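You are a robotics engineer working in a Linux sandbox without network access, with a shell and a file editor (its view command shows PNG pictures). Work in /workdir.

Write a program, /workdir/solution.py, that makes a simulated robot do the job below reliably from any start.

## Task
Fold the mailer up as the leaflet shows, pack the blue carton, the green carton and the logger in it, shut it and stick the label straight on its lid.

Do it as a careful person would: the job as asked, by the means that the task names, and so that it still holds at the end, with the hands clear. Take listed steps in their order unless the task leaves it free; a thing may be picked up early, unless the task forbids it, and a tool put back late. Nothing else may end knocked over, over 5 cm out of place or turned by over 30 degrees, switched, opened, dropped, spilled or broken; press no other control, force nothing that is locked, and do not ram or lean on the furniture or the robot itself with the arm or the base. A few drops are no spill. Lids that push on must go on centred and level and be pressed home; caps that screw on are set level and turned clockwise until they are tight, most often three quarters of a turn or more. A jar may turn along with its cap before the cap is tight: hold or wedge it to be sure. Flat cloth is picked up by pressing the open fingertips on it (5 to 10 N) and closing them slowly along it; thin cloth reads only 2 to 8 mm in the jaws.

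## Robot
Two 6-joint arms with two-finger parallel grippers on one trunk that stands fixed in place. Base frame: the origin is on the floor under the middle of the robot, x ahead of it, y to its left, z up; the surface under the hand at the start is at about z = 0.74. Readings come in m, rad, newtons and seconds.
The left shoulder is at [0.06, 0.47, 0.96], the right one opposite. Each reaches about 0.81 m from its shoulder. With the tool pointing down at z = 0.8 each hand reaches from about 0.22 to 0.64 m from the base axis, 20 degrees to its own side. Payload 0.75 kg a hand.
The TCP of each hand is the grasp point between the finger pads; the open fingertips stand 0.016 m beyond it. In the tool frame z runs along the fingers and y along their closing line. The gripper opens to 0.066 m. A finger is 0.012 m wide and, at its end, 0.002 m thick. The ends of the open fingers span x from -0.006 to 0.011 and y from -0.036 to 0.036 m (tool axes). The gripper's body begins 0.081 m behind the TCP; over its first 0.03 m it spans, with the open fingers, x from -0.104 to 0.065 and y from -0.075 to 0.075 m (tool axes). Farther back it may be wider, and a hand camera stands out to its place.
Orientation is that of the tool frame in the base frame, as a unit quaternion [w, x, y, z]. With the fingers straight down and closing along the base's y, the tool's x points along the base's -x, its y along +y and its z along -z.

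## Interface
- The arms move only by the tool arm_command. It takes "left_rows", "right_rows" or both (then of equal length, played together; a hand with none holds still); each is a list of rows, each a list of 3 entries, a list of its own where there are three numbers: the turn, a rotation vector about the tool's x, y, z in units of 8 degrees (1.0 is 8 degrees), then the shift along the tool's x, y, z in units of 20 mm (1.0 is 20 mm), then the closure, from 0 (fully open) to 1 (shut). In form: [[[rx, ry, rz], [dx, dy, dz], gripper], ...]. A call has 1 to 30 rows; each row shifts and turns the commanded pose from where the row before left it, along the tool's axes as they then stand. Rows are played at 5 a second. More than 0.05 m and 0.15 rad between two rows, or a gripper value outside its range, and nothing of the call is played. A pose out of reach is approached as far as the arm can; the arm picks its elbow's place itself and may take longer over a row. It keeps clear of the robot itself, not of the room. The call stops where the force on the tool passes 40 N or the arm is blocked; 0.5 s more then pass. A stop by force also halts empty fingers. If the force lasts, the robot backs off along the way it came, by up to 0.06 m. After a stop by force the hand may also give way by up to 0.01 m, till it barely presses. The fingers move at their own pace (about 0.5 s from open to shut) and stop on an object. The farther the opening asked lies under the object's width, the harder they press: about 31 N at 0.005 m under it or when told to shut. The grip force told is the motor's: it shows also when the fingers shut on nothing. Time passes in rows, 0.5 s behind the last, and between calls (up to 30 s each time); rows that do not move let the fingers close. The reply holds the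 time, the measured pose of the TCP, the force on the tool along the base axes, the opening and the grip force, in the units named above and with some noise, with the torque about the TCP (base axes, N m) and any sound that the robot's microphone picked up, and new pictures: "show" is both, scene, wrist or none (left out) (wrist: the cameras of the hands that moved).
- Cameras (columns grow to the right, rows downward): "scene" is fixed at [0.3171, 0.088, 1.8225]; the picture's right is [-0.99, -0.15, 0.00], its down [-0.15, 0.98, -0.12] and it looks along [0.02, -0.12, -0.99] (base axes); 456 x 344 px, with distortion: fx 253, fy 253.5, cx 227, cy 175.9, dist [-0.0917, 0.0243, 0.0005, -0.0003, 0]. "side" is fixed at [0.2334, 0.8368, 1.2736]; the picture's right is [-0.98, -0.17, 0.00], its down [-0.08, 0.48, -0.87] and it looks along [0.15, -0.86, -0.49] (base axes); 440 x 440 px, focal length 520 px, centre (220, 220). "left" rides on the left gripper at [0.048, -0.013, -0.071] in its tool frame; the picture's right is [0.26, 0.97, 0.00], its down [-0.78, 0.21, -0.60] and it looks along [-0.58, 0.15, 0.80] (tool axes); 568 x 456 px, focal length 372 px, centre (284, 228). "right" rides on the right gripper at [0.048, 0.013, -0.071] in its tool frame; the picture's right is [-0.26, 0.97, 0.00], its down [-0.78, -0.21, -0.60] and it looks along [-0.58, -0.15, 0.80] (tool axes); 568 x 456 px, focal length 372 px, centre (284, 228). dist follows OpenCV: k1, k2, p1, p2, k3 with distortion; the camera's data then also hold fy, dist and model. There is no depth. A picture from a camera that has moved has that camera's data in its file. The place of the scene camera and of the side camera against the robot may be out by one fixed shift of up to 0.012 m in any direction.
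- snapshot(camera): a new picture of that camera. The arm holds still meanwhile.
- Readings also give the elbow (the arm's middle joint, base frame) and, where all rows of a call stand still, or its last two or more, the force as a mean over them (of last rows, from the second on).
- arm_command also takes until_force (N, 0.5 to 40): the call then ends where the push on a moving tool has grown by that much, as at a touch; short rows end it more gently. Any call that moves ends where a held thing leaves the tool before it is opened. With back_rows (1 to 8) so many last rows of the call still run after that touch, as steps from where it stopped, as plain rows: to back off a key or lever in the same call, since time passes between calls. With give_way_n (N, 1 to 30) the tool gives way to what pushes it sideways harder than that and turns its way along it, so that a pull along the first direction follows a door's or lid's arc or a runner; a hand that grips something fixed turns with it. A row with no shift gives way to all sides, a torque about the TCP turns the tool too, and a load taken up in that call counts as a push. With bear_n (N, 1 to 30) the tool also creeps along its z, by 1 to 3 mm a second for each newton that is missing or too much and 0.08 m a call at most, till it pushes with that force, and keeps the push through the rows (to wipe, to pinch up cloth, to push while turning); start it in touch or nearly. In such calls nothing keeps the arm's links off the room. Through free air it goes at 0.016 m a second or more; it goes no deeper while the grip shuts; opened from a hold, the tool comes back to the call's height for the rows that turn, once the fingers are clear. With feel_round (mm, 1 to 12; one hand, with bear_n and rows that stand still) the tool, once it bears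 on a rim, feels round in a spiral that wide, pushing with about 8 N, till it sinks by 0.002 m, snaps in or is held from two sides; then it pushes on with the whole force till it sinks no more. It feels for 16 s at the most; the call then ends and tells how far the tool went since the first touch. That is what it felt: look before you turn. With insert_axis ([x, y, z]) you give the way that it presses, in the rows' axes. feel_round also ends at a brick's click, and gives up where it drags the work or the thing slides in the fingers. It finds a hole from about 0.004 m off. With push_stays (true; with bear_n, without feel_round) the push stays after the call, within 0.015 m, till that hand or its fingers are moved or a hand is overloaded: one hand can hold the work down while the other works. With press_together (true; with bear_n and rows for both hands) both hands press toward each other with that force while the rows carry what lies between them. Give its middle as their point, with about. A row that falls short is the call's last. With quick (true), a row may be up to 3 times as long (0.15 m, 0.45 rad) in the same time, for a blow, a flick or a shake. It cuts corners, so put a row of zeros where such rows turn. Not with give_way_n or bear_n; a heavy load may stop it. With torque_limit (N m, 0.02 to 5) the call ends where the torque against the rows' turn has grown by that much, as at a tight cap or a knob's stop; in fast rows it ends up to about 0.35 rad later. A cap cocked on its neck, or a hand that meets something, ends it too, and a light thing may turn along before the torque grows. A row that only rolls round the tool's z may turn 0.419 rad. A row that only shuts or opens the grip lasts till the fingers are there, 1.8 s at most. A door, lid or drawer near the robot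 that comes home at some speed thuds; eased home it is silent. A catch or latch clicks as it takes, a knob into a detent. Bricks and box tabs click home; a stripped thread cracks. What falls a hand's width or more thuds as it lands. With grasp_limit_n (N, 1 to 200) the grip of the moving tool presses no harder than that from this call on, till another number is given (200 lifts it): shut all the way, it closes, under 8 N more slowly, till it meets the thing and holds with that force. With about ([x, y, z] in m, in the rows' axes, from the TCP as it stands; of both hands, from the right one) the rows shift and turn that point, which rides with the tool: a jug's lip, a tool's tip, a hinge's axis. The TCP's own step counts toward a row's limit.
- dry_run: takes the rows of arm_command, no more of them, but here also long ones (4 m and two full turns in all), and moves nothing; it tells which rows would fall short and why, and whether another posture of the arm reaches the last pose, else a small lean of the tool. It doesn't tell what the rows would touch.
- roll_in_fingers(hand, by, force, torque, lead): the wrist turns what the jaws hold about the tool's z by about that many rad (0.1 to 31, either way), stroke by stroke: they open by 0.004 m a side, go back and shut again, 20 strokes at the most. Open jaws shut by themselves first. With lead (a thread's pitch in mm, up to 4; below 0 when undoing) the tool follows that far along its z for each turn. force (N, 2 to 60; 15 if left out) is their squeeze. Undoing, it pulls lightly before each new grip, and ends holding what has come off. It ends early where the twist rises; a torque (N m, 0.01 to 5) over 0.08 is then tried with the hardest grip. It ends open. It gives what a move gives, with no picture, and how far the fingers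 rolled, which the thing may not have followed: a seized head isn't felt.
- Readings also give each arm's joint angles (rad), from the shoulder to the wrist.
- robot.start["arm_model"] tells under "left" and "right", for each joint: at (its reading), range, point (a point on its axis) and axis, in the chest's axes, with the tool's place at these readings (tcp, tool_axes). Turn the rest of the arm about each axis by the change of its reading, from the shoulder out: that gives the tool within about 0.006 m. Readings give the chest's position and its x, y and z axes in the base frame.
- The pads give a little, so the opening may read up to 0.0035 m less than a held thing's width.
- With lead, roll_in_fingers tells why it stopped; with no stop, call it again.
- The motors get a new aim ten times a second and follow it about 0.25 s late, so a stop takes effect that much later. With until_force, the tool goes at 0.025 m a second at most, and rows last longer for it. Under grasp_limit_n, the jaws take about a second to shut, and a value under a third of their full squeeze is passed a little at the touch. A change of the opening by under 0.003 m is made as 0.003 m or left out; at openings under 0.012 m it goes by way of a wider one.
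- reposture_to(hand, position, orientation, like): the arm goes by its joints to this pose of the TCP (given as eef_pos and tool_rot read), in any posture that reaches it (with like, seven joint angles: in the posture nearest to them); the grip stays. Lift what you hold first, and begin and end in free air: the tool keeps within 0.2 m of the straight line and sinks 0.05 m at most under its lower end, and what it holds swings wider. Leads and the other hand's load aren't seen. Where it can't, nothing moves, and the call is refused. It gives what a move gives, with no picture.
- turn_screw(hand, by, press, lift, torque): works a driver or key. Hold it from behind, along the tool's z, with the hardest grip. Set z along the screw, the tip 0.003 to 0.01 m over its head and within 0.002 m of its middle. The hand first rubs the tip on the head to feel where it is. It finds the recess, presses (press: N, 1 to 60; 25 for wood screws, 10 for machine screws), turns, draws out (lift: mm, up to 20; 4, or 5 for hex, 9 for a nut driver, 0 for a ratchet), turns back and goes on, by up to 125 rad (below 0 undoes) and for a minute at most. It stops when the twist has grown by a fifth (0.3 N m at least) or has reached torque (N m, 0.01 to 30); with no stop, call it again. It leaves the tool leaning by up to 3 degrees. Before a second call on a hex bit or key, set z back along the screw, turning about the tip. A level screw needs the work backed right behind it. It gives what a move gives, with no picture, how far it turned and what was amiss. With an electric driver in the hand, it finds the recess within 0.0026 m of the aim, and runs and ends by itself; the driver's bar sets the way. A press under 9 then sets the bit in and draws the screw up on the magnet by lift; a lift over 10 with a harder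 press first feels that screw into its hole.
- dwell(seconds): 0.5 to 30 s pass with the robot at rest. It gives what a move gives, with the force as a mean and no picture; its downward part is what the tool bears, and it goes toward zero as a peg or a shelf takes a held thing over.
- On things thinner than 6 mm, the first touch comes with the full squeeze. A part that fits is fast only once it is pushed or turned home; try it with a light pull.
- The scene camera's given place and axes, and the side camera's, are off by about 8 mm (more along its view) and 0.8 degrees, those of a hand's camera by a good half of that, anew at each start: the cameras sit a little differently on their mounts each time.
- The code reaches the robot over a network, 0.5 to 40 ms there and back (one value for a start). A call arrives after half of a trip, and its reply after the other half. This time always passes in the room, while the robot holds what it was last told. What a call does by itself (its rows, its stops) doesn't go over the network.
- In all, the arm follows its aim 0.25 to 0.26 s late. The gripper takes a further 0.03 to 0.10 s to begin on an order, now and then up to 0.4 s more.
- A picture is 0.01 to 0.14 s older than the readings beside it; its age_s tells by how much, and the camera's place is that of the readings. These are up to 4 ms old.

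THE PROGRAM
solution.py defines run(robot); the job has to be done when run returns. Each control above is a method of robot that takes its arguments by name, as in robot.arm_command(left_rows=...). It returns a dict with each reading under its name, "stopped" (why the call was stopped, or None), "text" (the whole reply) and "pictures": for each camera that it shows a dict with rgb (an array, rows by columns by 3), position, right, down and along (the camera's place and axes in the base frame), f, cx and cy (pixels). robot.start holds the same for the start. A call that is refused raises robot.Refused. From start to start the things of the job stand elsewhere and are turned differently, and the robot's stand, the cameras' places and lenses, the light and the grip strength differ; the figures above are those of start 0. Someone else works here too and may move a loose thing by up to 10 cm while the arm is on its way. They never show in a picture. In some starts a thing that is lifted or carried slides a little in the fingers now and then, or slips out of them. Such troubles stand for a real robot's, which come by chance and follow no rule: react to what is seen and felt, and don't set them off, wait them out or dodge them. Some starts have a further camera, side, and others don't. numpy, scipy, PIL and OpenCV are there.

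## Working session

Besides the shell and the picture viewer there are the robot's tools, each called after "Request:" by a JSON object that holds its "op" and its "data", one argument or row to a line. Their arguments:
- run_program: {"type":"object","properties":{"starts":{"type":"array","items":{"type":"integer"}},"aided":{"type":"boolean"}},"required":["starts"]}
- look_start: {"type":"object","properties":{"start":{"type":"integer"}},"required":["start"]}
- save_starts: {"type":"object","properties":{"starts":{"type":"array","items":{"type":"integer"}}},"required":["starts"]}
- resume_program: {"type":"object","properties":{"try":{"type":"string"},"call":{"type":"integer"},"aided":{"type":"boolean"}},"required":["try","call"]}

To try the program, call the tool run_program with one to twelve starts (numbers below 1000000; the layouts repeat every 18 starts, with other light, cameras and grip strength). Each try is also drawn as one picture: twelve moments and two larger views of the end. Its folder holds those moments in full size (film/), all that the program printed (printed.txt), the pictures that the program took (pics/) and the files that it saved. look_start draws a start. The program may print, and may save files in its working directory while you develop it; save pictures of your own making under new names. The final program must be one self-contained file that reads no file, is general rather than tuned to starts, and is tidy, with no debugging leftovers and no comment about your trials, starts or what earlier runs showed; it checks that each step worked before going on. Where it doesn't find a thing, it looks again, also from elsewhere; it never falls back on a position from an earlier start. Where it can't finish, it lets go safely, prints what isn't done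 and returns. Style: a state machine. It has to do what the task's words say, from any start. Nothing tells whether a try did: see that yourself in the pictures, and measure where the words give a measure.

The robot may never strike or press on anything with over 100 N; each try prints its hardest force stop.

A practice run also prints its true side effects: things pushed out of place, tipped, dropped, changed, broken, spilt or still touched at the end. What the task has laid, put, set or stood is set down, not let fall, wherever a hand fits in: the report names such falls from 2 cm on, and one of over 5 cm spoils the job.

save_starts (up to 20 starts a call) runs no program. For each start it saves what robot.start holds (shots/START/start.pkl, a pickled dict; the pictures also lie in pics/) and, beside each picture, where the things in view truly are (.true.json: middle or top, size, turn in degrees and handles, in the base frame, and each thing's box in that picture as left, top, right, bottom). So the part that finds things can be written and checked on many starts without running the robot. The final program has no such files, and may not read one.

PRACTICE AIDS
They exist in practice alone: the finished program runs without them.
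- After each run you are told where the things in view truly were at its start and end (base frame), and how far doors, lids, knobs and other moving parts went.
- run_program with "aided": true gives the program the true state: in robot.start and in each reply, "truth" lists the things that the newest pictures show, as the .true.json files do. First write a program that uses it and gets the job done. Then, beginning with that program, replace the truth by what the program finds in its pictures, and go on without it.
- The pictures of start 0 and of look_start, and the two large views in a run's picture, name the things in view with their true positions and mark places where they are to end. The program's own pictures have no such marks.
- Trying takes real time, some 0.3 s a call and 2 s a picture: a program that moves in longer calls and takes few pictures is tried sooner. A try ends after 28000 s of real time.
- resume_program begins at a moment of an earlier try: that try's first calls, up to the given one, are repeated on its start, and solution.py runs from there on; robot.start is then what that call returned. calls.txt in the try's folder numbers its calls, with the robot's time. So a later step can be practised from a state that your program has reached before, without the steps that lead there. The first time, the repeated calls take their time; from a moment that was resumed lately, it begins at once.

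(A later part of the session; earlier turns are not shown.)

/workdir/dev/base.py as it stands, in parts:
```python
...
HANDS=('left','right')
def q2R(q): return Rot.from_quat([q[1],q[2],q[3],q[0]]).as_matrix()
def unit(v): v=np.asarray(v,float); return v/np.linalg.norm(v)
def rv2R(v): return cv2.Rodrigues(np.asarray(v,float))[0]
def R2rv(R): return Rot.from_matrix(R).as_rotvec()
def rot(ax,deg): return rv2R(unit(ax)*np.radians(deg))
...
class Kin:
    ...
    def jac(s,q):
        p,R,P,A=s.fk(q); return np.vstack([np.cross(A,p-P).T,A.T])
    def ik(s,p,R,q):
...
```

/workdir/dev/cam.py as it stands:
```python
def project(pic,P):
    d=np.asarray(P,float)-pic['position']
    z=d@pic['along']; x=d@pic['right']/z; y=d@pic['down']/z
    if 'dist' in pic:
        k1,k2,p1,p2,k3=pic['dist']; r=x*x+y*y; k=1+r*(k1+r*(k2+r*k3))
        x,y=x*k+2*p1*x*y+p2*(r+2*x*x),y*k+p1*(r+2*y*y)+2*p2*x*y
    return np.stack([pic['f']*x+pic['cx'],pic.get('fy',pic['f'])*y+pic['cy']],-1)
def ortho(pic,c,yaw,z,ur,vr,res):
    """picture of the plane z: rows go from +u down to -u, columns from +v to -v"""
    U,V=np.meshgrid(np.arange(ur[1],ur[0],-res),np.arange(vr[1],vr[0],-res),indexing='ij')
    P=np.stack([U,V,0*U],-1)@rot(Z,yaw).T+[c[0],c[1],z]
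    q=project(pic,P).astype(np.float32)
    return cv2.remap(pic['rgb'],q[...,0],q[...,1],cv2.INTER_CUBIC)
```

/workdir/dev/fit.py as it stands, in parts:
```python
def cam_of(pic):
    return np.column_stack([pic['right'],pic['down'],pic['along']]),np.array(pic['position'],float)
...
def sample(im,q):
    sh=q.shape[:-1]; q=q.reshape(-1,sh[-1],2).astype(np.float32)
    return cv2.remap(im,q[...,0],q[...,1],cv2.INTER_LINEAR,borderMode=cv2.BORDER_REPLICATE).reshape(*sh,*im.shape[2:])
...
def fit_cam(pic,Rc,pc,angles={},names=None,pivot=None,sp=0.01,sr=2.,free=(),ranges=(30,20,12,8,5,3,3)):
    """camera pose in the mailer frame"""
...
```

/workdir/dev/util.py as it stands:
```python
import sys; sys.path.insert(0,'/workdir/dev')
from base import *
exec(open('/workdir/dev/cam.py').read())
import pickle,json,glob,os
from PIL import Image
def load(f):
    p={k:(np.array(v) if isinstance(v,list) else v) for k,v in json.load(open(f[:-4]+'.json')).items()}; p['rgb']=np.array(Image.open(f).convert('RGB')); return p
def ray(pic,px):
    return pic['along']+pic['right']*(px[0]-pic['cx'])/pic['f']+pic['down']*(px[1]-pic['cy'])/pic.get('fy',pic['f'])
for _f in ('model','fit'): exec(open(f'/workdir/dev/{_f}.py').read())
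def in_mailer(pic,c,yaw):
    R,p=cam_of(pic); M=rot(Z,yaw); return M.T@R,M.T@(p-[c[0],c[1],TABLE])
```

Request:
{"op": "run_program", "data": {
  "starts": [17,5,7],
  "aided": true
}}

```text
start 17: the program ran to its end; ended at 138 s after 122 calls; force stops 0; side effects: none; picture: runs/006_start17/film.png
truly, at the start (base frame, m): mailer middle [0.34, 0.048, 0.741], turned -90.0 degrees; blue carton middle [0.439, 0.474, 0.763], turned -26.0 degrees; mailer inside top [0.344, 0.048, 0.743], turned -90.0 degrees; green carton middle [0.406, 0.407, 0.758], turned -26.0 degrees; logger middle [0.374, 0.342, 0.757], turned -26.0 degrees; label middle [0.359, -0.316, 0.815], turned -83.0 degrees; mailer front wall middle [0.258, 0.048, 0.741], turned to -0.0 degrees (shut 90.0, open 0.0); mailer right front ear middle [0.26, -0.068, 0.741], turned to -0.0 degrees (shut 90.0, open 0.0); mailer right outer wall middle [0.34, -0.075, 0.741], turned to -0.0 degrees (shut 90.0, open 0.0); mailer right wall top middle [0.34, -0.106, 0.741], turned to 0.0 degrees (shut 90.0, open 0.0); mailer back wall middle [0.421, 0.049, 0.741], turned to -0.0 degrees (shut 90.0, open 0.0); mailer right inner wall middle [0.34, -0.136, 0.741], turned to 0.0 degrees (shut 90.0, open 0.0); mailer right back ear middle [0.42, -0.067, 0.741], turned to 0.0 degrees (shut 90.0, open 0.0); mailer left front ear middle [0.259, 0.164, 0.741], turned to -0.0 degrees (shut 90.0, open 0.0); mailer left outer wall middle [0.339, 0.172, 0.741], turned to -0.0 degrees (shut 90.0, open 0.0); mailer left wall top middle [0.339, 0.203, 0.741], turned to 0.0 degrees (shut 90.0, open 0.0)
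truly, at the end (base frame, m): mailer middle [0.34, 0.048, 0.741], turned -90.0 degrees; blue carton middle [0.439, 0.474, 0.763], turned -26.0 degrees; mailer inside top [0.344, 0.048, 0.743], turned -90.0 degrees; green carton middle [0.406, 0.407, 0.758], turned -26.0 degrees; logger middle [0.374, 0.342, 0.757], turned -26.0 degrees; label middle [0.359, -0.316, 0.815], turned -83.0 degrees; mailer front wall middle [0.258, 0.048, 0.741], turned to -0.0 degrees (shut 90.0, open 0.0); mailer left front ear middle [0.259, 0.164, 0.741], turned to -0.0 degrees (shut 90.0, open 0.0); mailer back wall middle [0.421, 0.049, 0.741], turned to -0.0 degrees (shut 90.0, open 0.0); mailer right front ear middle [0.26, -0.068, 0.741], turned to -0.0 degrees (shut 90.0, open 0.0); mailer left outer wall middle [0.339, 0.172, 0.741], turned to -0.0 degrees (shut 90.0, open 0.0); mailer right outer wall middle [0.34, -0.075, 0.741], turned to -0.0 degrees (shut 90.0, open 0.0); mailer left wall top middle [0.339, 0.203, 0.741], turned to 0.0 degrees (shut 90.0, open 0.0); mailer right wall top middle [0.34, -0.106, 0.741], turned to 0.0 degrees (shut 90.0, open 0.0); mailer left back ear middle [0.419, 0.165, 0.741], turned to 0.0 degrees (shut 90.0, open 0.0); mailer right back ear middle [0.42, -0.067, 0.741], turned to 0.0 degrees (shut 90.0, open 0.0)
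truly, parts that move: mailer front wall turns from 90 (shut) to 0 (open) degrees: -0 at the start, -0 to -0 on the way, -0 at the end; mailer right front ear turns from 90 (shut) to 0 (open) degrees: -0 at the start, -0 to -0 on the way, -0 at the end; mailer right outer wall turns from 90 (shut) to 0 (open) degrees: -0 at the start, -0 to -0 on the way, -0 at the end; mailer right wall top turns from 90 (shut) to 0 (open) degrees: 0 at the start, 0 to 0 on the way, 0 at the end; mailer back wall turns from 90 (shut) to 0 (open) degrees: -0 at the start, -0 to -0 on the way, -0 at the end; mailer right inner wall turns from 90 (shut) to 0 (open) degrees: 0 at the start, 0 to 0 on the way, 0 at the end; mailer right back ear turns from 90 (shut) to 0 (open) degrees: 0 at the start, 0 to 0 on the way, 0 at the end; mailer left front ear turns from 90 (shut) to 0 (open) degrees: -0 at the start, -0 to -0 on the way, -0 at the end

start 5: the program ran to its end; ended at 143 s after 122 calls; force stops 0; side effects: none; picture: runs/006_start5/film.png
truly, at the start (base frame, m): mailer middle [0.283, 0.015, 0.741], turned -90.0 degrees; blue carton middle [0.377, 0.322, 0.763], turned -94.0 degrees; mailer inside top [0.287, 0.015, 0.743], turned -90.0 degrees; green carton middle [0.303, 0.328, 0.758], turned -94.0 degrees; logger middle [0.231, 0.334, 0.757], turned -94.0 degrees; label middle [0.35, -0.379, 0.815], turned -61.0 degrees; mailer right back ear middle [0.363, -0.101, 0.741], turned to 0.0 degrees (shut 90.0, open 0.0); mailer back wall middle [0.364, 0.015, 0.741], turned to -0.0 degrees (shut 90.0, open 0.0); mailer right outer wall middle [0.283, -0.109, 0.741], turned to -0.0 degrees (shut 90.0, open 0.0); mailer right lid wing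 middle [0.445, -0.089, 0.741], turned to 0.0 degrees (shut 90.0, open 0.0); mailer right wall top middle [0.283, -0.14, 0.741], turned to 0.0 degrees (shut 90.0, open 0.0); mailer lid middle [0.444, 0.016, 0.741], turned to -0.0 degrees (shut 90.0, open 0.0); mailer right inner wall middle [0.284, -0.17, 0.741], turned to 0.0 degrees (shut 90.0, open 0.0); mailer right front ear middle [0.203, -0.102, 0.741], turned to -0.0 degrees (shut 90.0, open 0.0); mailer front wall middle [0.201, 0.014, 0.741], turned to 0.0 degrees (shut 90.0, open 0.0); sample board middle [0.303, 0.328, 0.744], turned -94.0 degrees
truly, at the end (base frame, m): mailer middle [0.283, 0.015, 0.741], turned -90.0 degrees; blue carton middle [0.377, 0.322, 0.763], turned -94.0 degrees; mailer inside top [0.287, 0.015, 0.743], turned -90.0 degrees; green carton middle [0.303, 0.328, 0.758], turned -94.0 degrees; logger middle [0.231, 0.334, 0.757], turned -94.0 degrees; label middle [0.35, -0.379, 0.815], turned -61.0 degrees; mailer left back ear middle [0.362, 0.131, 0.741], turned to 0.0 degrees (shut 90.0, open 0.0); mailer left outer wall middle [0.282, 0.138, 0.741], turned to -0.0 degrees (shut 90.0, open 0.0); mailer left wall top middle [0.282, 0.169, 0.741], turned to 0.0 degrees (shut 90.0, open 0.0); mailer left inner wall middle [0.282, 0.199, 0.741], turned to 0.0 degrees (shut 90.0, open 0.0); mailer left lid wing middle [0.444, 0.12, 0.741], turned to 0.0 degrees (shut 90.0, open 0.0); mailer back wall middle [0.364, 0.015, 0.741], turned to -0.0 degrees (shut 90.0, open 0.0); mailer left front ear middle [0.202, 0.13, 0.741], turned to -0.0 degrees (shut 90.0, open 0.0); mailer lid middle [0.444, 0.016, 0.741], turned to -0.0 degrees (shut 90.0, open 0.0); mailer front wall middle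 [0.201, 0.014, 0.741], turned to 0.0 degrees (shut 90.0, open 0.0); sample board middle [0.303, 0.328, 0.744], turned -94.0 degrees
truly, parts that move: mailer right back ear turns from 90 (shut) to 0 (open) degrees: 0 at the start, 0 to 0 on the way, 0 at the end; mailer back wall turns from 90 (shut) to 0 (open) degrees: -0 at the start, -0 to -0 on the way, -0 at the end; mailer right outer wall turns from 90 (shut) to 0 (open) degrees: -0 at the start, -0 to -0 on the way, -0 at the end; mailer right lid wing turns from 90 (shut) to 0 (open) degrees: 0 at the start, 0 to 0 on the way, 0 at the end; mailer right wall top turns from 90 (shut) to 0 (open) degrees: 0 at the start, 0 to 0 on the way, 0 at the end; mailer lid turns from 90 (shut) to 0 (open) degrees: -0 at the start, -0 to -0 on the way, -0 at the end; mailer right inner wall turns from 90 (shut) to 0 (open) degrees: 0 at the start, 0 to 0 on the way, 0 at the end; mailer right front ear turns from 90 (shut) to 0 (open) degrees: -0 at the start, -0 to -0 on the way, -0 at the end

start 7: the program ran to its end; ended at 141 s after 122 calls; force stops 0; side effects: none; picture: runs/006_start7/film.png
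truly, at the start (base frame, m): mailer middle [0.339, -0.003, 0.741], turned -82.0 degrees; blue carton middle [0.424, 0.422, 0.763], turned -21.0 degrees; mailer inside top [0.343, -0.003, 0.743], turned -82.0 degrees; green carton middle [0.397, 0.352, 0.758], turned -21.0 degrees; logger middle [0.372, 0.285, 0.757], turned -21.0 degrees; label middle [0.378, -0.356, 0.815], turned -75.0 degrees; mailer right outer wall middle [0.356, -0.125, 0.741], turned to -0.0 degrees (shut 90.0, open 0.0); mailer right wall top middle [0.361, -0.156, 0.741], turned to 0.0 degrees (shut 90.0, open 0.0); mailer right front ear middle [0.276, -0.13, 0.741], turned to -0.0 degrees (shut 90.0, open 0.0); mailer front wall middle [0.258, -0.015, 0.741], turned to 0.0 degrees (shut 90.0, open 0.0); mailer right back ear middle [0.435, -0.106, 0.741], turned to 0.0 degrees (shut 90.0, open 0.0); mailer back wall middle [0.419, 0.009, 0.741], turned to -0.0 degrees (shut 90.0, open 0.0); sample board middle [0.397, 0.352, 0.744], turned -21.0 degrees; mailer right inner wall middle [0.365, -0.186, 0.741], turned to 0.0 degrees (shut 90.0, open 0.0); mailer right lid wing middle [0.514, -0.083, 0.741], turned to 0.0 degrees (shut 90.0, open 0.0); mailer lid middle [0.498, 0.02, 0.741], turned to -0.0 degrees (shut 90.0, open 0.0)
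truly, at the end (base frame, m): mailer middle [0.339, -0.003, 0.741], turned -82.0 degrees; blue carton middle [0.424, 0.422, 0.763], turned -21.0 degrees; mailer inside top [0.343, -0.003, 0.743], turned -82.0 degrees; green carton middle [0.397, 0.352, 0.758], turned -21.0 degrees; logger middle [0.372, 0.285, 0.757], turned -21.0 degrees; label middle [0.378, -0.356, 0.815], turned -75.0 degrees; mailer back wall middle [0.419, 0.009, 0.741], turned to -0.0 degrees (shut 90.0, open 0.0); mailer left back ear middle [0.401, 0.123, 0.741], turned to 0.0 degrees (shut 90.0, open 0.0); mailer lid middle [0.498, 0.02, 0.741], turned to -0.0 degrees (shut 90.0, open 0.0); mailer left lid wing middle [0.484, 0.124, 0.741], turned to 0.0 degrees (shut 90.0, open 0.0); mailer left outer wall middle [0.321, 0.119, 0.741], turned to -0.0 degrees (shut 90.0, open 0.0); mailer left wall top middle [0.316, 0.149, 0.741], turned to 0.0 degrees (shut 90.0, open 0.0); mailer tuck flap middle [0.574, 0.031, 0.741], turned to -0.0 degrees (shut 90.0, open 0.0); mailer left inner wall middle [0.312, 0.179, 0.741], turned to 0.0 degrees (shut 90.0, open 0.0); mailer right back ear middle [0.435, -0.106, 0.741], turned to 0.0 degrees (shut 90.0, open 0.0); mailer right lid wing middle [0.514, -0.083, 0.741], turned to 0.0 degrees (shut 90.0, open 0.0)
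truly, parts that move: mailer right outer wall turns from 90 (shut) to 0 (open) degrees: -0 at the start, -0 to -0 on the way, -0 at the end; mailer right wall top turns from 90 (shut) to 0 (open) degrees: 0 at the start, 0 to 0 on the way, 0 at the end; mailer right front ear turns from 90 (shut) to 0 (open) degrees: -0 at the start, -0 to -0 on the way, -0 at the end; mailer front wall turns from 90 (shut) to 0 (open) degrees: 0 at the start, 0 to 0 on the way, 0 at the end; mailer right back ear turns from 90 (shut) to 0 (open) degrees: 0 at the start, 0 to 0 on the way, 0 at the end; mailer back wall turns from 90 (shut) to 0 (open) degrees: -0 at the start, -0 to -0 on the way, -0 at the end; mailer right inner wall turns from 90 (shut) to 0 (open) degrees: 0 at the start, 0 to 0 on the way, 0 at the end; mailer right lid wing turns from 90 (shut) to 0 (open) degrees: 0 at the start, 0 to 0 on the way, 0 at the end
```

```bash
cd /workdir; cat > dev/t6.py <<'EOF'
from util import *
np.set_printoptions(linewidth=200,suppress=True,precision=2)
E=[]
for s,c,yaw in ((17,(0.34,0.048),0),(5,(0.283,0.015),0),(7,(0.339,-0.003),8)):
    st,D=pickle.load(open(f'runs/006_start{s}/cal.pkl','rb'))
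    for h in HANDS:
        K=Kin(st,h); prev=None; rows=[]
        for hh,p,R,r in D:
            if hh!=h: continue
            pm=np.array(r[h+'_eef_pos']);Rm=q2R(r[h+'_tool_rot']); qj=np.array(r[h+'_joint angles'])[K.idx]
            qm,_=K.ik(pm,Rm,qj); qc,_=K.ik(p,R,qj); J=K.jac(qm)
            tau=J.T@np.r_[r[h+'_wrist_force'],r[h+'_moment']]
            if prev is not None: rows.append(np.r_[qc-qm,qm-prev,tau,qm,pm])
            prev=qm
            if r.get('pictures'):
                pic=r['pictures'][h]; R0,p0=in_mailer(pic,c,yaw); F=fit_cam(pic,R0,p0,ranges=(45,30,20,12,8,5,3,3))
                M=rot(Z,yaw); dR=M@F['R']@R0.T@M.T
                pc=np.array(pic['position']); pt=M@F['p']+[c[0],c[1],TABLE]
                dtip=pt+dR@(pm-pc)-pc-(pm-pc); w=R2rv(dR)
                dq=np.linalg.solve(J,np.r_[dtip,w])
                print(s,h[0],F['n'],F['of'],'dtcp',dtip*1000,'rot',np.degrees(w),'dq',np.degrees(dq),'q',qm)
        A=np.array(rows); E.append((s,h,A))
pickle.dump(E,open('v/E.pkl','wb'))
for s,h,A in E:
    o=[]
    for j in range(6):
        m=abs(A[:,6+j])>0.004; B=np.c_[np.sign(A[m,6+j]),np.ones(m.sum())]; x=np.linalg.lstsq(B,A[m,j])[0]
        o.append('f%.1f b%.1f sd%.1f k%.0f'%(x[0]*1e3,x[1]*1e3,np.std(A[m,j]-B@x)*1e3,np.polyfit(A[:,j],A[:,12+j],1)[0]))
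    print(s,h[0],' | '.join(o))
EOF
python3 dev/t6.py
```

```text
17 l 80 116 dtcp [ -4.32  -8.26 -13.11] rot [ 1.95 -2.82 -3.  ] dq [ 1.86  1.67 -1.28 -3.13 -0.83 -0.81] q [ 0.77  0.47  1.43  0.68  1.03 -0.05]
17 l 133 179 dtcp [ -3.11  -7.53 -13.46] rot [ 1.76 -3.15 -3.19] dq [ 2.21  1.23 -0.02 -3.17 -2.44 -0.66] q [0.71 0.42 1.58 0.44 1.06 0.17]
17 l 127 210 dtcp [  0.05 -10.87  -5.06] rot [-1.07 -3.8  -3.7 ] dq [ 1.59  0.49  0.63 -3.5  -3.66 -0.34] q [ 1.18  0.57  1.36 -0.16  1.13  1.73]
17 l 156 212 dtcp [ -0.81  -6.55 -12.84] rot [ 1.45 -3.43 -3.22] dq [ 2.16  1.26  0.36 -2.96 -3.   -1.06] q [0.76 0.13 1.86 0.42 0.98 0.27]
17 l 117 151 dtcp [ -3.7   -7.99 -12.84] rot [ 1.96 -2.76 -3.72] dq [ 1.95  1.51 -0.73 -3.02 -1.48 -1.15] q [0.66 0.54 1.51 0.51 0.94 0.07]
17 l 90 120 dtcp [ -7.08  -4.77 -14.07] rot [ 1.74 -2.09 -3.89] dq [ 1.65  1.97 -1.89 -3.13  0.37 -0.74] q [ 0.81  0.56  1.5   0.87  1.13 -0.13]
17 l 75 125 dtcp [ -5.18  -7.47 -14.27] rot [ 1.23 -2.12 -2.42] dq [ 1.59  2.11 -2.19 -2.46 -0.22 -0.35] q [0.85 0.81 1.04 0.69 1.32 0.89]
17 l 106 136 dtcp [ 0.04 -8.33 -8.46] rot [ 0.34 -3.88 -2.38] dq [ 1.61  0.22  1.3  -3.23 -3.61 -0.48] q [0.91 0.8  0.91 0.04 1.33 1.11]
17 l 149 169 dtcp [ -6.28  -9.69 -14.16] rot [ 2.24 -2.89 -3.59] dq [ 2.68  1.49 -0.16 -2.54 -2.59 -1.24] q [0.59 0.24 1.92 0.78 0.81 0.16]
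17 l 133 208 dtcp [ -2.45 -13.07  -7.79] rot [-0.06 -3.84 -3.67] dq [ 2.08  1.49 -0.23 -2.8  -3.45 -0.9 ] q [0.97 0.28 1.8  0.2  0.68 1.55]
17 r 142 182 dtcp [ 4.85  5.48 -4.78] rot [-0.19  2.44 -3.12] dq [-0.38  2.42 -2.86  1.29  1.58  3.03] q [ 0.66  0.53  1.35  0.35  1.29 -0.12]
17 r 142 217 dtcp [10.1   2.34 -4.29] rot [ 0.3   3.24 -2.41] dq [-1.05  2.45 -2.44  1.32  1.52  2.28] q [0.62 0.38 1.67 0.82 1.02 0.62]
17 r 133 179 dtcp [10.26  3.13 -4.  ] rot [ 0.46  3.39 -2.67] dq [-1.4   2.52 -1.65  1.82  1.19  1.35] q [0.68 0.01 2.19 0.97 0.79 0.65]
17 r 44 93 dtcp [-1.32 -4.39 -8.34] rot [-0.45  0.18 -2.7 ] dq [-0.17 -0.28  2.08 -0.09 -1.92  2.17] q [0.77 0.28 1.66 0.25 1.19 1.21]
17 r 141 237 dtcp [ 7.42  0.47 -8.01] rot [-1.05  2.71 -2.9 ] dq [-1.26  2.29 -1.76  1.31  1.4   1.88] q [0.92 0.38 1.48 0.37 1.25 0.78]
17 r 133 209 dtcp [ 9.33  3.82 -4.32] rot [-0.01  3.05 -2.98] dq [-1.15  2.54 -2.32  1.5   1.41  2.02] q [0.7  0.23 1.87 0.6  0.99 0.34]
17 r 96 108 dtcp [ 6.1  -6.88 -7.78] rot [-1.34  2.11 -2.6 ] dq [-1.35  1.7  -1.27  0.96  1.59  1.61] q [0.85 0.84 0.88 0.27 1.63 1.33]
17 r 131 202 dtcp [11.6   3.11 -4.35] rot [ 0.23  3.15 -2.85] dq [-1.24  2.57 -2.63  1.14  1.61  2.33] q [0.67 0.33 1.88 0.83 0.85 0.38]
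17 r 149 220 dtcp [ 9.98  4.36 -3.53] rot [ 0.38  3.17 -2.89] dq [-1.08  2.54 -2.24  1.59  1.24  2.04] q [0.65 0.15 1.97 0.72 0.92 0.31]
17 r 133 179 dtcp [ 5.98  1.53 -5.56] rot [-0.52  2.72 -2.63] dq [-0.94  2.31 -2.26  1.52  1.55  2.2 ] q [0.72 0.54 1.27 0.44 1.47 0.54]
5 l 71 109 dtcp [ 2.89 -5.4  -8.29] rot [-0.27 -1.23  0.47] dq [ 0.44  0.86 -0.14 -0.25 -2.11 -0.01] q [0.68 0.77 1.11 0.52 1.3  1.15]
5 l 84 118 dtcp [ 1.33 -8.46 -7.3 ] rot [-1.02 -0.7   0.26] dq [ 0.44  1.11 -0.65  0.25 -1.71  0.55] q [0.82 0.76 1.08 0.05 1.35 0.18]
5 l 114 144 dtcp [ 3.2  -7.37 -3.69] rot [-0.5  -0.2   0.56] dq [ 0.31  1.25 -1.3   0.64 -0.77 -0.02] q [0.82 0.57 1.57 0.96 1.09 0.27]
5 l 97 115 dtcp [-0.09 -8.94 -1.6 ] rot [-0.9   0.14  0.57] dq [ 0.49  1.04 -1.29  0.87 -0.79  0.54] q [ 0.72  0.79  0.93  0.72  1.47 -0.04]
5 l 104 156 dtcp [ 2.62 -7.78 -5.49] rot [-1.02 -0.51  0.28] dq [ 0.28  1.12 -0.68  0.59 -1.58 -0.13] q [0.82 0.52 1.47 0.32 1.1  0.42]
5 l 104 105 dtcp [ 4.6  -9.25 -2.64] rot [-0.44 -0.58  0.39] dq [ 0.83  1.41 -1.2   0.21 -1.37  0.53] q [ 0.62  0.17  1.91  0.6   0.69 -0.06]
5 l 100 121 dtcp [ 3.3  -6.17 -6.3 ] rot [-1.15 -0.24  0.26] dq [-0.05  1.08 -0.69  0.69 -1.38 -0.21] q [0.82 0.64 1.25 0.16 1.37 0.6 ]
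5 l 149 173 dtcp [ 5.5  -7.22 -2.71] rot [-0.44 -0.42  0.4 ] dq [ 0.3   1.46 -1.34  1.13 -0.77 -0.73] q [ 0.78  0.22  2.13  1.06  0.58 -0.26]
5 l 140 179 dtcp [ 4.68 -8.03 -5.  ] rot [-0.84 -0.46  0.49] dq [ 0.24  1.44 -0.79  0.63 -1.66 -0.16] q [0.83 0.2  1.84 0.41 0.91 0.59]
5 l 95 148 dtcp [ 2.9  -7.61 -5.36] rot [-0.73 -0.38  0.62] dq [ 0.35  1.17 -0.78  0.74 -1.34  0.04] q [0.72 0.47 1.64 0.5  1.15 0.35]
5 r 106 168 dtcp [ 2.48  2.87 -2.21] rot [-0.77 -0.46  0.61] dq [ 0.32  1.   -1.42 -1.19  0.61  0.55] q [0.9  0.4  1.69 0.41 0.97 0.59]
5 r 95 113 dtcp [ 1.14  2.84 -3.52] rot [-0.88 -0.87  0.83] dq [ 0.52  0.77 -0.81 -1.56 -0.22  0.44] q [0.72 0.39 1.72 0.59 0.69 0.7 ]
5 r 135 207 dtcp [-1.81  2.42 -2.35] rot [-0.82 -0.54  0.54] dq [ 0.79  0.4  -0.49 -1.19 -0.15  0.86] q [ 0.81  0.26  1.81  0.65  0.99 -0.28]
5 r 109 158 dtcp [ 1.7   2.68 -2.44] rot [-0.5  -0.59  0.93] dq [ 0.13  0.81 -1.05 -1.43  0.23  0.37] q [0.92 0.35 1.95 0.96 0.51 0.72]
5 r 114 125 dtcp [ 4.07  1.73 -3.69] rot [-0.87 -0.55  0.12] dq [ 0.12  1.22 -1.59 -0.93  0.56  0.5 ] q [0.9  0.6  1.25 0.38 1.6  1.16]
5 r 128 171 dtcp [-0.2   4.66 -1.39] rot [-0.81 -0.47  1.31] dq [ 0.63  0.77 -1.3  -2.72  0.18  1.79] q [ 0.81  0.21  2.17  1.13  0.46 -0.17]
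5 r 101 112 dtcp [ 2.68  1.13 -1.83] rot [-0.36 -0.22  0.65] dq [ 0.04  0.72 -0.79 -0.55  0.28 -0.26] q [0.87 0.33 1.81 0.24 1.14 0.63]
5 r 75 112 dtcp [6.85 0.49 0.84] rot [-0.24 -0.18 -0.02] dq [-0.52  0.86 -1.7  -0.26  0.94 -0.43] q [ 1.03  0.61  1.23 -0.    1.23  1.58]
5 r 124 176 dtcp [ 2.53  4.13 -2.45] rot [-0.82 -0.82  0.31] dq [ 0.49  1.11 -1.52 -1.49  0.41  0.96] q [0.98 0.38 1.62 0.32 0.99 0.53]
5 r 131 155 dtcp [ 1.31  0.64 -6.1 ] rot [-0.64 -0.74  0.44] dq [ 0.2   0.67 -0.44 -0.89 -0.27 -0.32] q [0.68 0.69 1.11 0.79 1.24 0.98]
7 l 115 144 dtcp [5.33 0.45 7.2 ] rot [-1.95  0.79  1.83] dq [-0.99 -0.5   0.11  2.29 -0.25 -0.23] q [0.72 0.54 1.45 0.55 0.96 0.02]
7 l 95 137 dtcp [6.34 0.99 8.3 ] rot [-1.89  0.61  2.52] dq [-0.97 -1.01  1.01  2.44 -1.   -0.32] q [ 0.75  0.48  1.54  0.91  1.1  -0.46]
7 l 121 157 dtcp [ 1.32 -4.05  3.79] rot [-2.07  1.17  0.96] dq [-0.67  0.02 -0.47  2.25 -0.29 -0.17] q [0.85 0.76 0.98 0.27 1.63 0.91]
7 l 125 156 dtcp [5.21 0.01 5.98] rot [-2.05  0.51  1.7 ] dq [-0.88 -0.5   0.5   2.27 -0.83 -0.47] q [0.7  0.66 1.25 0.61 1.11 0.54]
7 l 123 161 dtcp [ 2.21 -1.77  5.77] rot [-2.19  1.04  1.32] dq [-0.8  -0.51  0.26  2.37 -0.67 -0.2 ] q [0.84 0.65 1.14 0.28 1.21 0.41]
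7 l 73 94 dtcp [ 4.78 -2.68  4.98] rot [-0.97  0.01  2.01] dq [-0.37 -0.46  0.04  1.16 -0.81  0.64] q [0.79 0.52 1.66 0.72 1.   0.72]
7 l 139 220 dtcp [-0.24 -2.04  3.69] rot [-1.82  1.68  1.06] dq [-0.74 -0.36  0.17  2.49 -0.41 -0.29] q [1.01 0.64 1.16 0.14 1.28 1.35]
7 l 140 174 dtcp [7.55 2.55 4.47] rot [-0.92  0.23  2.77] dq [-0.79 -0.54  0.21  1.22 -0.81  0.84] q [ 0.75  0.28  2.03  0.95  0.52 -0.  ]
7 l 97 110 dtcp [ 2.63 -0.58  7.64] rot [-2.16  1.36  1.35] dq [-0.89 -1.06  1.32  2.55 -1.05 -0.54] q [0.93 0.88 0.87 0.49 1.34 0.53]
7 l 104 156 dtcp [ 2.46 -3.63  4.76] rot [-2.11  0.69  1.36] dq [-0.61 -0.26 -0.    2.12 -0.73  0.05] q [0.75 0.85 0.94 0.36 1.43 0.8 ]
7 r 151 224 dtcp [-6.97  4.64 13.94] rot [ 1.08  0.09 -2.76] dq [ 1.06 -1.53 -0.26 -0.28  0.76  4.06] q [1.05 0.42 1.58 0.04 0.93 1.22]
7 r 153 179 dtcp [-8.69 -3.47 11.43] rot [ 1.1   0.63 -2.65] dq [ 0.3  -2.89  2.37  0.44 -0.56  2.84] q [ 0.7   0.31  1.73  0.41  0.78 -0.13]
7 r 46 81 dtcp [-5.03 -6.74  8.72] rot [ 0.73  1.47 -2.02] dq [-0.19 -2.48  2.92  1.3  -0.76  1.18] q [ 0.8   0.54  1.4   0.79  0.78 -0.35]
7 r 116 153 dtcp [-7.57 -0.77 11.76] rot [ 1.27  0.45 -2.58] dq [ 0.64 -2.4   2.17 -0.03 -1.08  3.29] q [1.   0.59 1.26 0.18 0.94 0.59]
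7 r 135 163 dtcp [-4.62 -2.23 13.37] rot [ 0.57  0.46 -2.77] dq [-0.05 -2.61  1.82  0.56 -0.62  2.62] q [0.56 0.43 1.48 0.61 1.17 0.27]
7 r 110 145 dtcp [-6.24  6.32 14.07] rot [ 1.06 -0.11 -2.83] dq [ 0.91 -1.45 -0.34  0.27  0.73  3.67] q [0.95 0.53 1.44 0.04 1.09 1.16]
7 r 191 216 dtcp [ 0.29 -6.64 12.78] rot [-0.32  1.3  -2.39] dq [-0.96 -2.03  1.15  0.56  0.7   2.35] q [ 0.58  0.51  1.52  0.81  1.37 -0.44]
7 r 143 203 dtcp [-0.41 -1.59 15.39] rot [ 0.27  1.07 -2.69] dq [-0.1  -2.27  0.44 -0.36  0.14  3.97] q [0.55 0.35 1.79 0.93 0.91 0.63]
7 r 147 211 dtcp [-2.03 -2.72 14.23] rot [ 0.14  0.82 -2.84] dq [-0.41 -2.4   1.42  0.77 -0.03  2.65] q [0.52 0.52 1.5  0.7  1.28 0.08]
7 r 221 271 dtcp [-5.29  1.02 14.53] rot [ 0.76  0.59 -2.84] dq [ 0.42 -1.92  0.43  0.43  0.17  3.37] q [1.02 0.44 1.44 0.33 1.14 0.67]
17 l f2.0 b0.2 sd2.1 k-29 | f12.7 b-9.6 sd4.7 k-9 | f6.7 b2.3 sd5.1 k-263 | f2.5 b8.8 sd3.7 k-6 | f3.0 b-1.5 sd4.9 k107 | f2.3 b-4.5 sd3.3 k3
17 r f1.9 b2.6 sd1.6 k-5 | f13.0 b1.1 sd3.3 k-6 | f9.3 b-9.2 sd4.3 k-241 | f2.9 b-11.0 sd5.1 k-0 | f4.6 b3.2 sd4.9 k146 | f3.2 b7.8 sd5.7 k0
5 l f0.9 b0.7 sd2.3 k-46 | f14.0 b-8.7 sd7.3 k3 | f7.8 b-0.8 sd6.1 k-215 | f3.5 b13.1 sd4.6 k0 | f4.2 b1.2 sd6.1 k98 | f1.9 b-6.1 sd4.4 k2
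5 r f2.1 b0.9 sd2.3 k5 | f11.7 b-3.5 sd3.7 k-14 | f6.4 b0.7 sd5.1 k-229 | f1.6 b-2.8 sd4.8 k-3 | f2.7 b-2.2 sd3.5 k83 | f1.5 b2.4 sd5.8 k-0
7 l f1.0 b0.7 sd1.9 k27 | f13.5 b-9.0 sd5.8 k-6 | f7.0 b3.2 sd5.8 k-207 | f3.8 b10.4 sd4.0 k9 | f3.2 b-3.7 sd5.8 k61 | f3.4 b-5.1 sd3.8 k2
7 r f1.5 b1.1 sd2.0 k-73 | f11.5 b-3.0 sd6.9 k-22 | f5.2 b-1.5 sd5.3 k-253 | f2.0 b-4.1 sd4.7 k-9 | f2.8 b-2.9 sd5.1 k87 | f3.5 b3.2 sd4.1 k2
```

```bash
cd /workdir; cat > dev/t7.py <<'EOF'
from util import *
out=[]
for s in (17,5,7):
    st,D=pickle.load(open(f'runs/006_start{s}/cal.pkl','rb')); row=[]
    for h in HANDS:
        M=np.max([r['pictures'][h]['rgb'] for hh,p,R,r in D if hh==h and r.get('pictures')],0)
        M=(255*(M/255)**0.6).astype(np.uint8)
        pic=st['pictures'][h]; p=np.array(st[h+'_eef_pos']); R=q2R(st[h+'_tool_rot']); Rc,pc=cam_of(pic)
        if s==17: print(np.round(R.T@Rc,4),np.round(R.T@(pc-p),4))
        M=cv2.resize(M[60:300],None,fx=1.5,fy=1.5,interpolation=cv2.INTER_CUBIC)
        for y in (-0.033,0.033):
            for x in (-0.003,0.009):
                q=(pix(pic,(p+R@[x,y,0.016]-pc)@Rc)-[0,60])*1.5; cv2.circle(M,tuple(q.astype(int)),3,(255,0,0),-1)
        row.append(M)
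    out.append(np.hstack(row))
Image.fromarray(np.vstack(out)).save('v/a.png')
EOF
python3 dev/t7.py
```

```text
[[ 0.2568 -0.7746 -0.578 ]
 [ 0.9664  0.2048  0.1549]
 [-0.0016 -0.5983  0.8012]] [ 0.0481 -0.0128 -0.0711]
[[-0.2576 -0.7744 -0.5778]
 [ 0.9663 -0.2083 -0.1515]
 [-0.0031 -0.5973  0.802 ]] [ 0.0481  0.0125 -0.0697]
```

View /workdir/v/a.png

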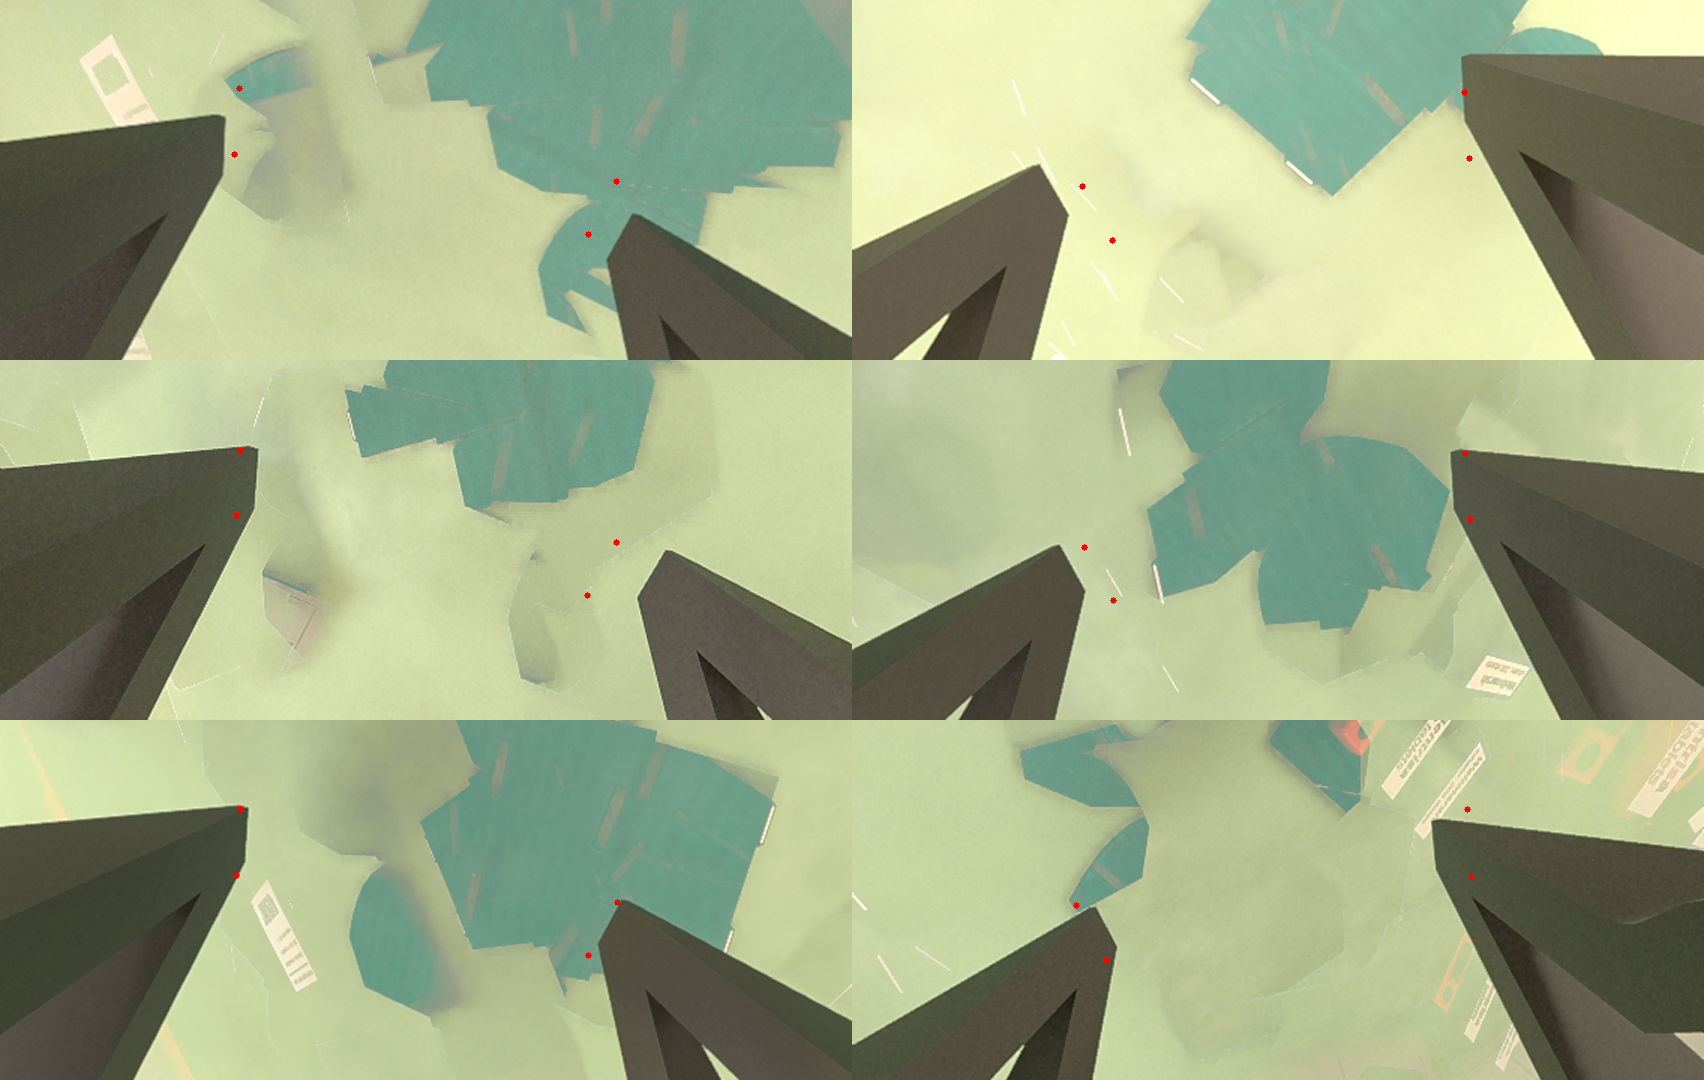

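```bash
cd /workdir; cat > dev/t8.py <<'EOF'
from util import *
from scipy.optimize import least_squares
np.set_printoptions(linewidth=200,suppress=True,precision=2)
def mount(h):
    s=1 if h=='left' else -1
    al=unit([-0.578,s*0.153,0.8016]); ri=unit(np.cross(al,Z)); ri=ri*np.sign(ri[1]); return np.column_stack([ri,np.cross(al,ri),al]),np.array([0.048,-s*0.0127,-0.071])
def lines(P,t):
    x1,x2,xc,yc,xd,yd=P; out=[]
    for s in (-1,1):
        a=np.array([x1,s*0.034,0.016]);b=np.array([x2,s*0.034,0.016]);c=np.array([xc,s*yc,-0.014]);d=np.array([xd,s*yd,-0.014]); a2=a+[0,s*0.0012,0]
        for A,B,n in ((d,a2,14),(a,b,8),(b,c,14)):
            f=np.linspace(0.12,0.88,n)[:,None]; out.append((A+(B-A)*f,np.tile((B-A)*s,(n,1))))
    return np.vstack([o[0] for o in out]),np.vstack([o[1] for o in out])
P=np.array([0.008,-0.003,-0.012,0.036,0.013,0.047])
pics=[]
for s in range(18):
    st=pickle.load(open(f'shots/{s}/start.pkl','rb'))
    for h in HANDS:
        pic=st['pictures'][h]; p=np.array(st[h+'_eef_pos']); R=q2R(st[h+'_tool_rot']); Rc,pc=cam_of(pic)
        if s<4: print(h,1000*R.T@(pc-p),np.degrees(R2rv((R.T@Rc)@mount(h)[0].T)))
        pics.append((h,pic,np.log(cv2.GaussianBlur(pic['rgb'][...,1].astype(np.float32),(0,0),0.8)+30)))
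def proj(h,pic,P,t,w=np.zeros(3)):
    Rm,pm=mount(h); Rm=rv2R(w)@Rm; Q,D=lines(P,t); q=pix(pic,(Q-pm-t)@Rm); d=pix(pic,(Q+D*1e-3-pm-t)@Rm)-q; n=np.stack([-d[:,1],d[:,0]],1); return q,n/np.linalg.norm(n,axis=1,keepdims=True)
T=[]
G=np.array(np.meshgrid(*[np.arange(-12,12.1,1.5)]*3)).reshape(3,-1).T/1000
for h,pic,L in pics:
    Rm,pm=mount(h); Q,_=lines(P,0); q,n=proj(h,pic,P,np.zeros(3)); q=pix(pic,(Q[None]-pm-G[:,None])@Rm)
    sc=np.clip(sample(L,q+4*n)-sample(L,q-4*n),-0.4,0.4).mean(1); T.append(G[sc.argmax()])
T=np.array(T)
for rng in (10,6,4,3):
    tg=[]
    for (h,pic,L),t in zip(pics,T):
        q,n=proj(h,pic,P,t); s=np.arange(-rng,rng+.1,0.25); Q=q[:,None]+n[:,None]*s[:,None]; E=np.exp(L); g=sample(E,Q+n[:,None])-sample(E,Q-n[:,None])
        tg.append((q+n*s[g.argmax(1)][:,None],n,g.max(1)>12))
    def res(x):
        r=[((proj(h,pic,x[:6],t)[0]-q)*n).sum(1)*ok for (h,pic,L),t,(q,n,ok) in zip(pics,x[6:].reshape(-1,3),tg)]
        return np.r_[np.concatenate(r),x[6:]/0.01]
    x=least_squares(res,np.r_[P,T.ravel()],loss='soft_l1',x_scale=0.001,max_nfev=8).x; P=x[:6];T=x[6:].reshape(-1,3)
    print(P*1000,np.median(abs(res(x))))
print(T.T*1000); print(T[0::2].mean(0)*1000,T[1::2].mean(0)*1000,T.std(0)*1000)
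print(np.sqrt((res(x)[:-108].reshape(36,-1)**2).mean(1)))
EOF
time python3 dev/t8.py
```

```text
left [ 48.22 -12.83 -71.57] [-0.02  0.18 -0.09]
right [ 47.94  12.91 -69.4 ] [-0.05  0.18  0.06]
left [ 48.1  -13.1  -71.59] [ 0.1   0.08 -0.02]
right [ 48.15  12.85 -69.68] [0.1  0.12 0.06]
left [ 48.14 -12.62 -71.73] [0.05 0.17 0.08]
right [ 48.08  12.93 -69.66] [-0.08  0.18  0.12]
left [ 48.42 -13.03 -71.48] [ 0.05  0.15 -0.07]
right [ 47.86  13.08 -69.63] [-0.    0.25  0.03]
[  7.31  -3.14 -13.51  36.81  13.06  49.09] 0.2905896425676063
[  7.49  -2.94 -13.52  36.91  13.21  49.54] 0.2755466655124275
[  7.49  -2.92 -13.51  36.9   13.2   49.59] 0.2622237301826516
[  7.5   -2.92 -13.51  36.9   13.19  49.63] 0.2548091765851712
[[ -1.47   5.98  -0.04   3.07  -3.03  -5.02  -1.53  -0.36  -3.88  -1.37  -4.49  -2.43   0.12  -1.11  -0.48   5.11   2.64  -1.61  -0.13   1.21   4.29  -0.38  -2.28   1.8   -0.52   1.    -0.41  -2.61
   -4.42   8.03   6.94   4.75   1.43   1.14   0.19  -8.78]
 [  3.08   2.54   1.9   -1.25   3.74  -4.2    0.2    3.94   0.41   0.28  -4.82   3.56  -4.16  -1.63  -1.54   3.76  -3.6    3.29   0.94  -2.09  -2.13  -0.26  -2.01   1.49   0.8   -0.47   1.22  -0.59
   -0.37   0.59  -1.34  -0.41  -2.65  -0.68  -0.65   2.25]
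 [  3.26  -1.17 -11.65  -8.79  -2.47   0.78  -3.24  -3.24   2.1    1.29   4.88   0.87   1.74   9.53  -3.9  -12.85  -6.9    2.73   3.49 -12.12   1.15  -9.09   2.35  -3.62  -3.25   0.92  -6.71   2.14
    2.16  -4.13 -12.06  -5.13  -9.48   3.12   6.64   4.84]]
[-0.39 -0.61 -1.77] [ 0.47  0.56 -1.88] [3.48 2.35 5.71]
[0.25 0.86 1.19 0.33 0.42 0.78 0.49 0.59 0.66 0.45 0.43 1.02 0.41 0.43 0.36 0.83 0.5  0.37 0.31 0.55 0.4  0.39 1.59 0.53 0.42 0.29 0.43 1.18 1.41 1.27 0.45 0.58 0.29 0.91 0.37 0.27]
real	0m15.209s
user	0m17.417s
sys	0m0.232s
```

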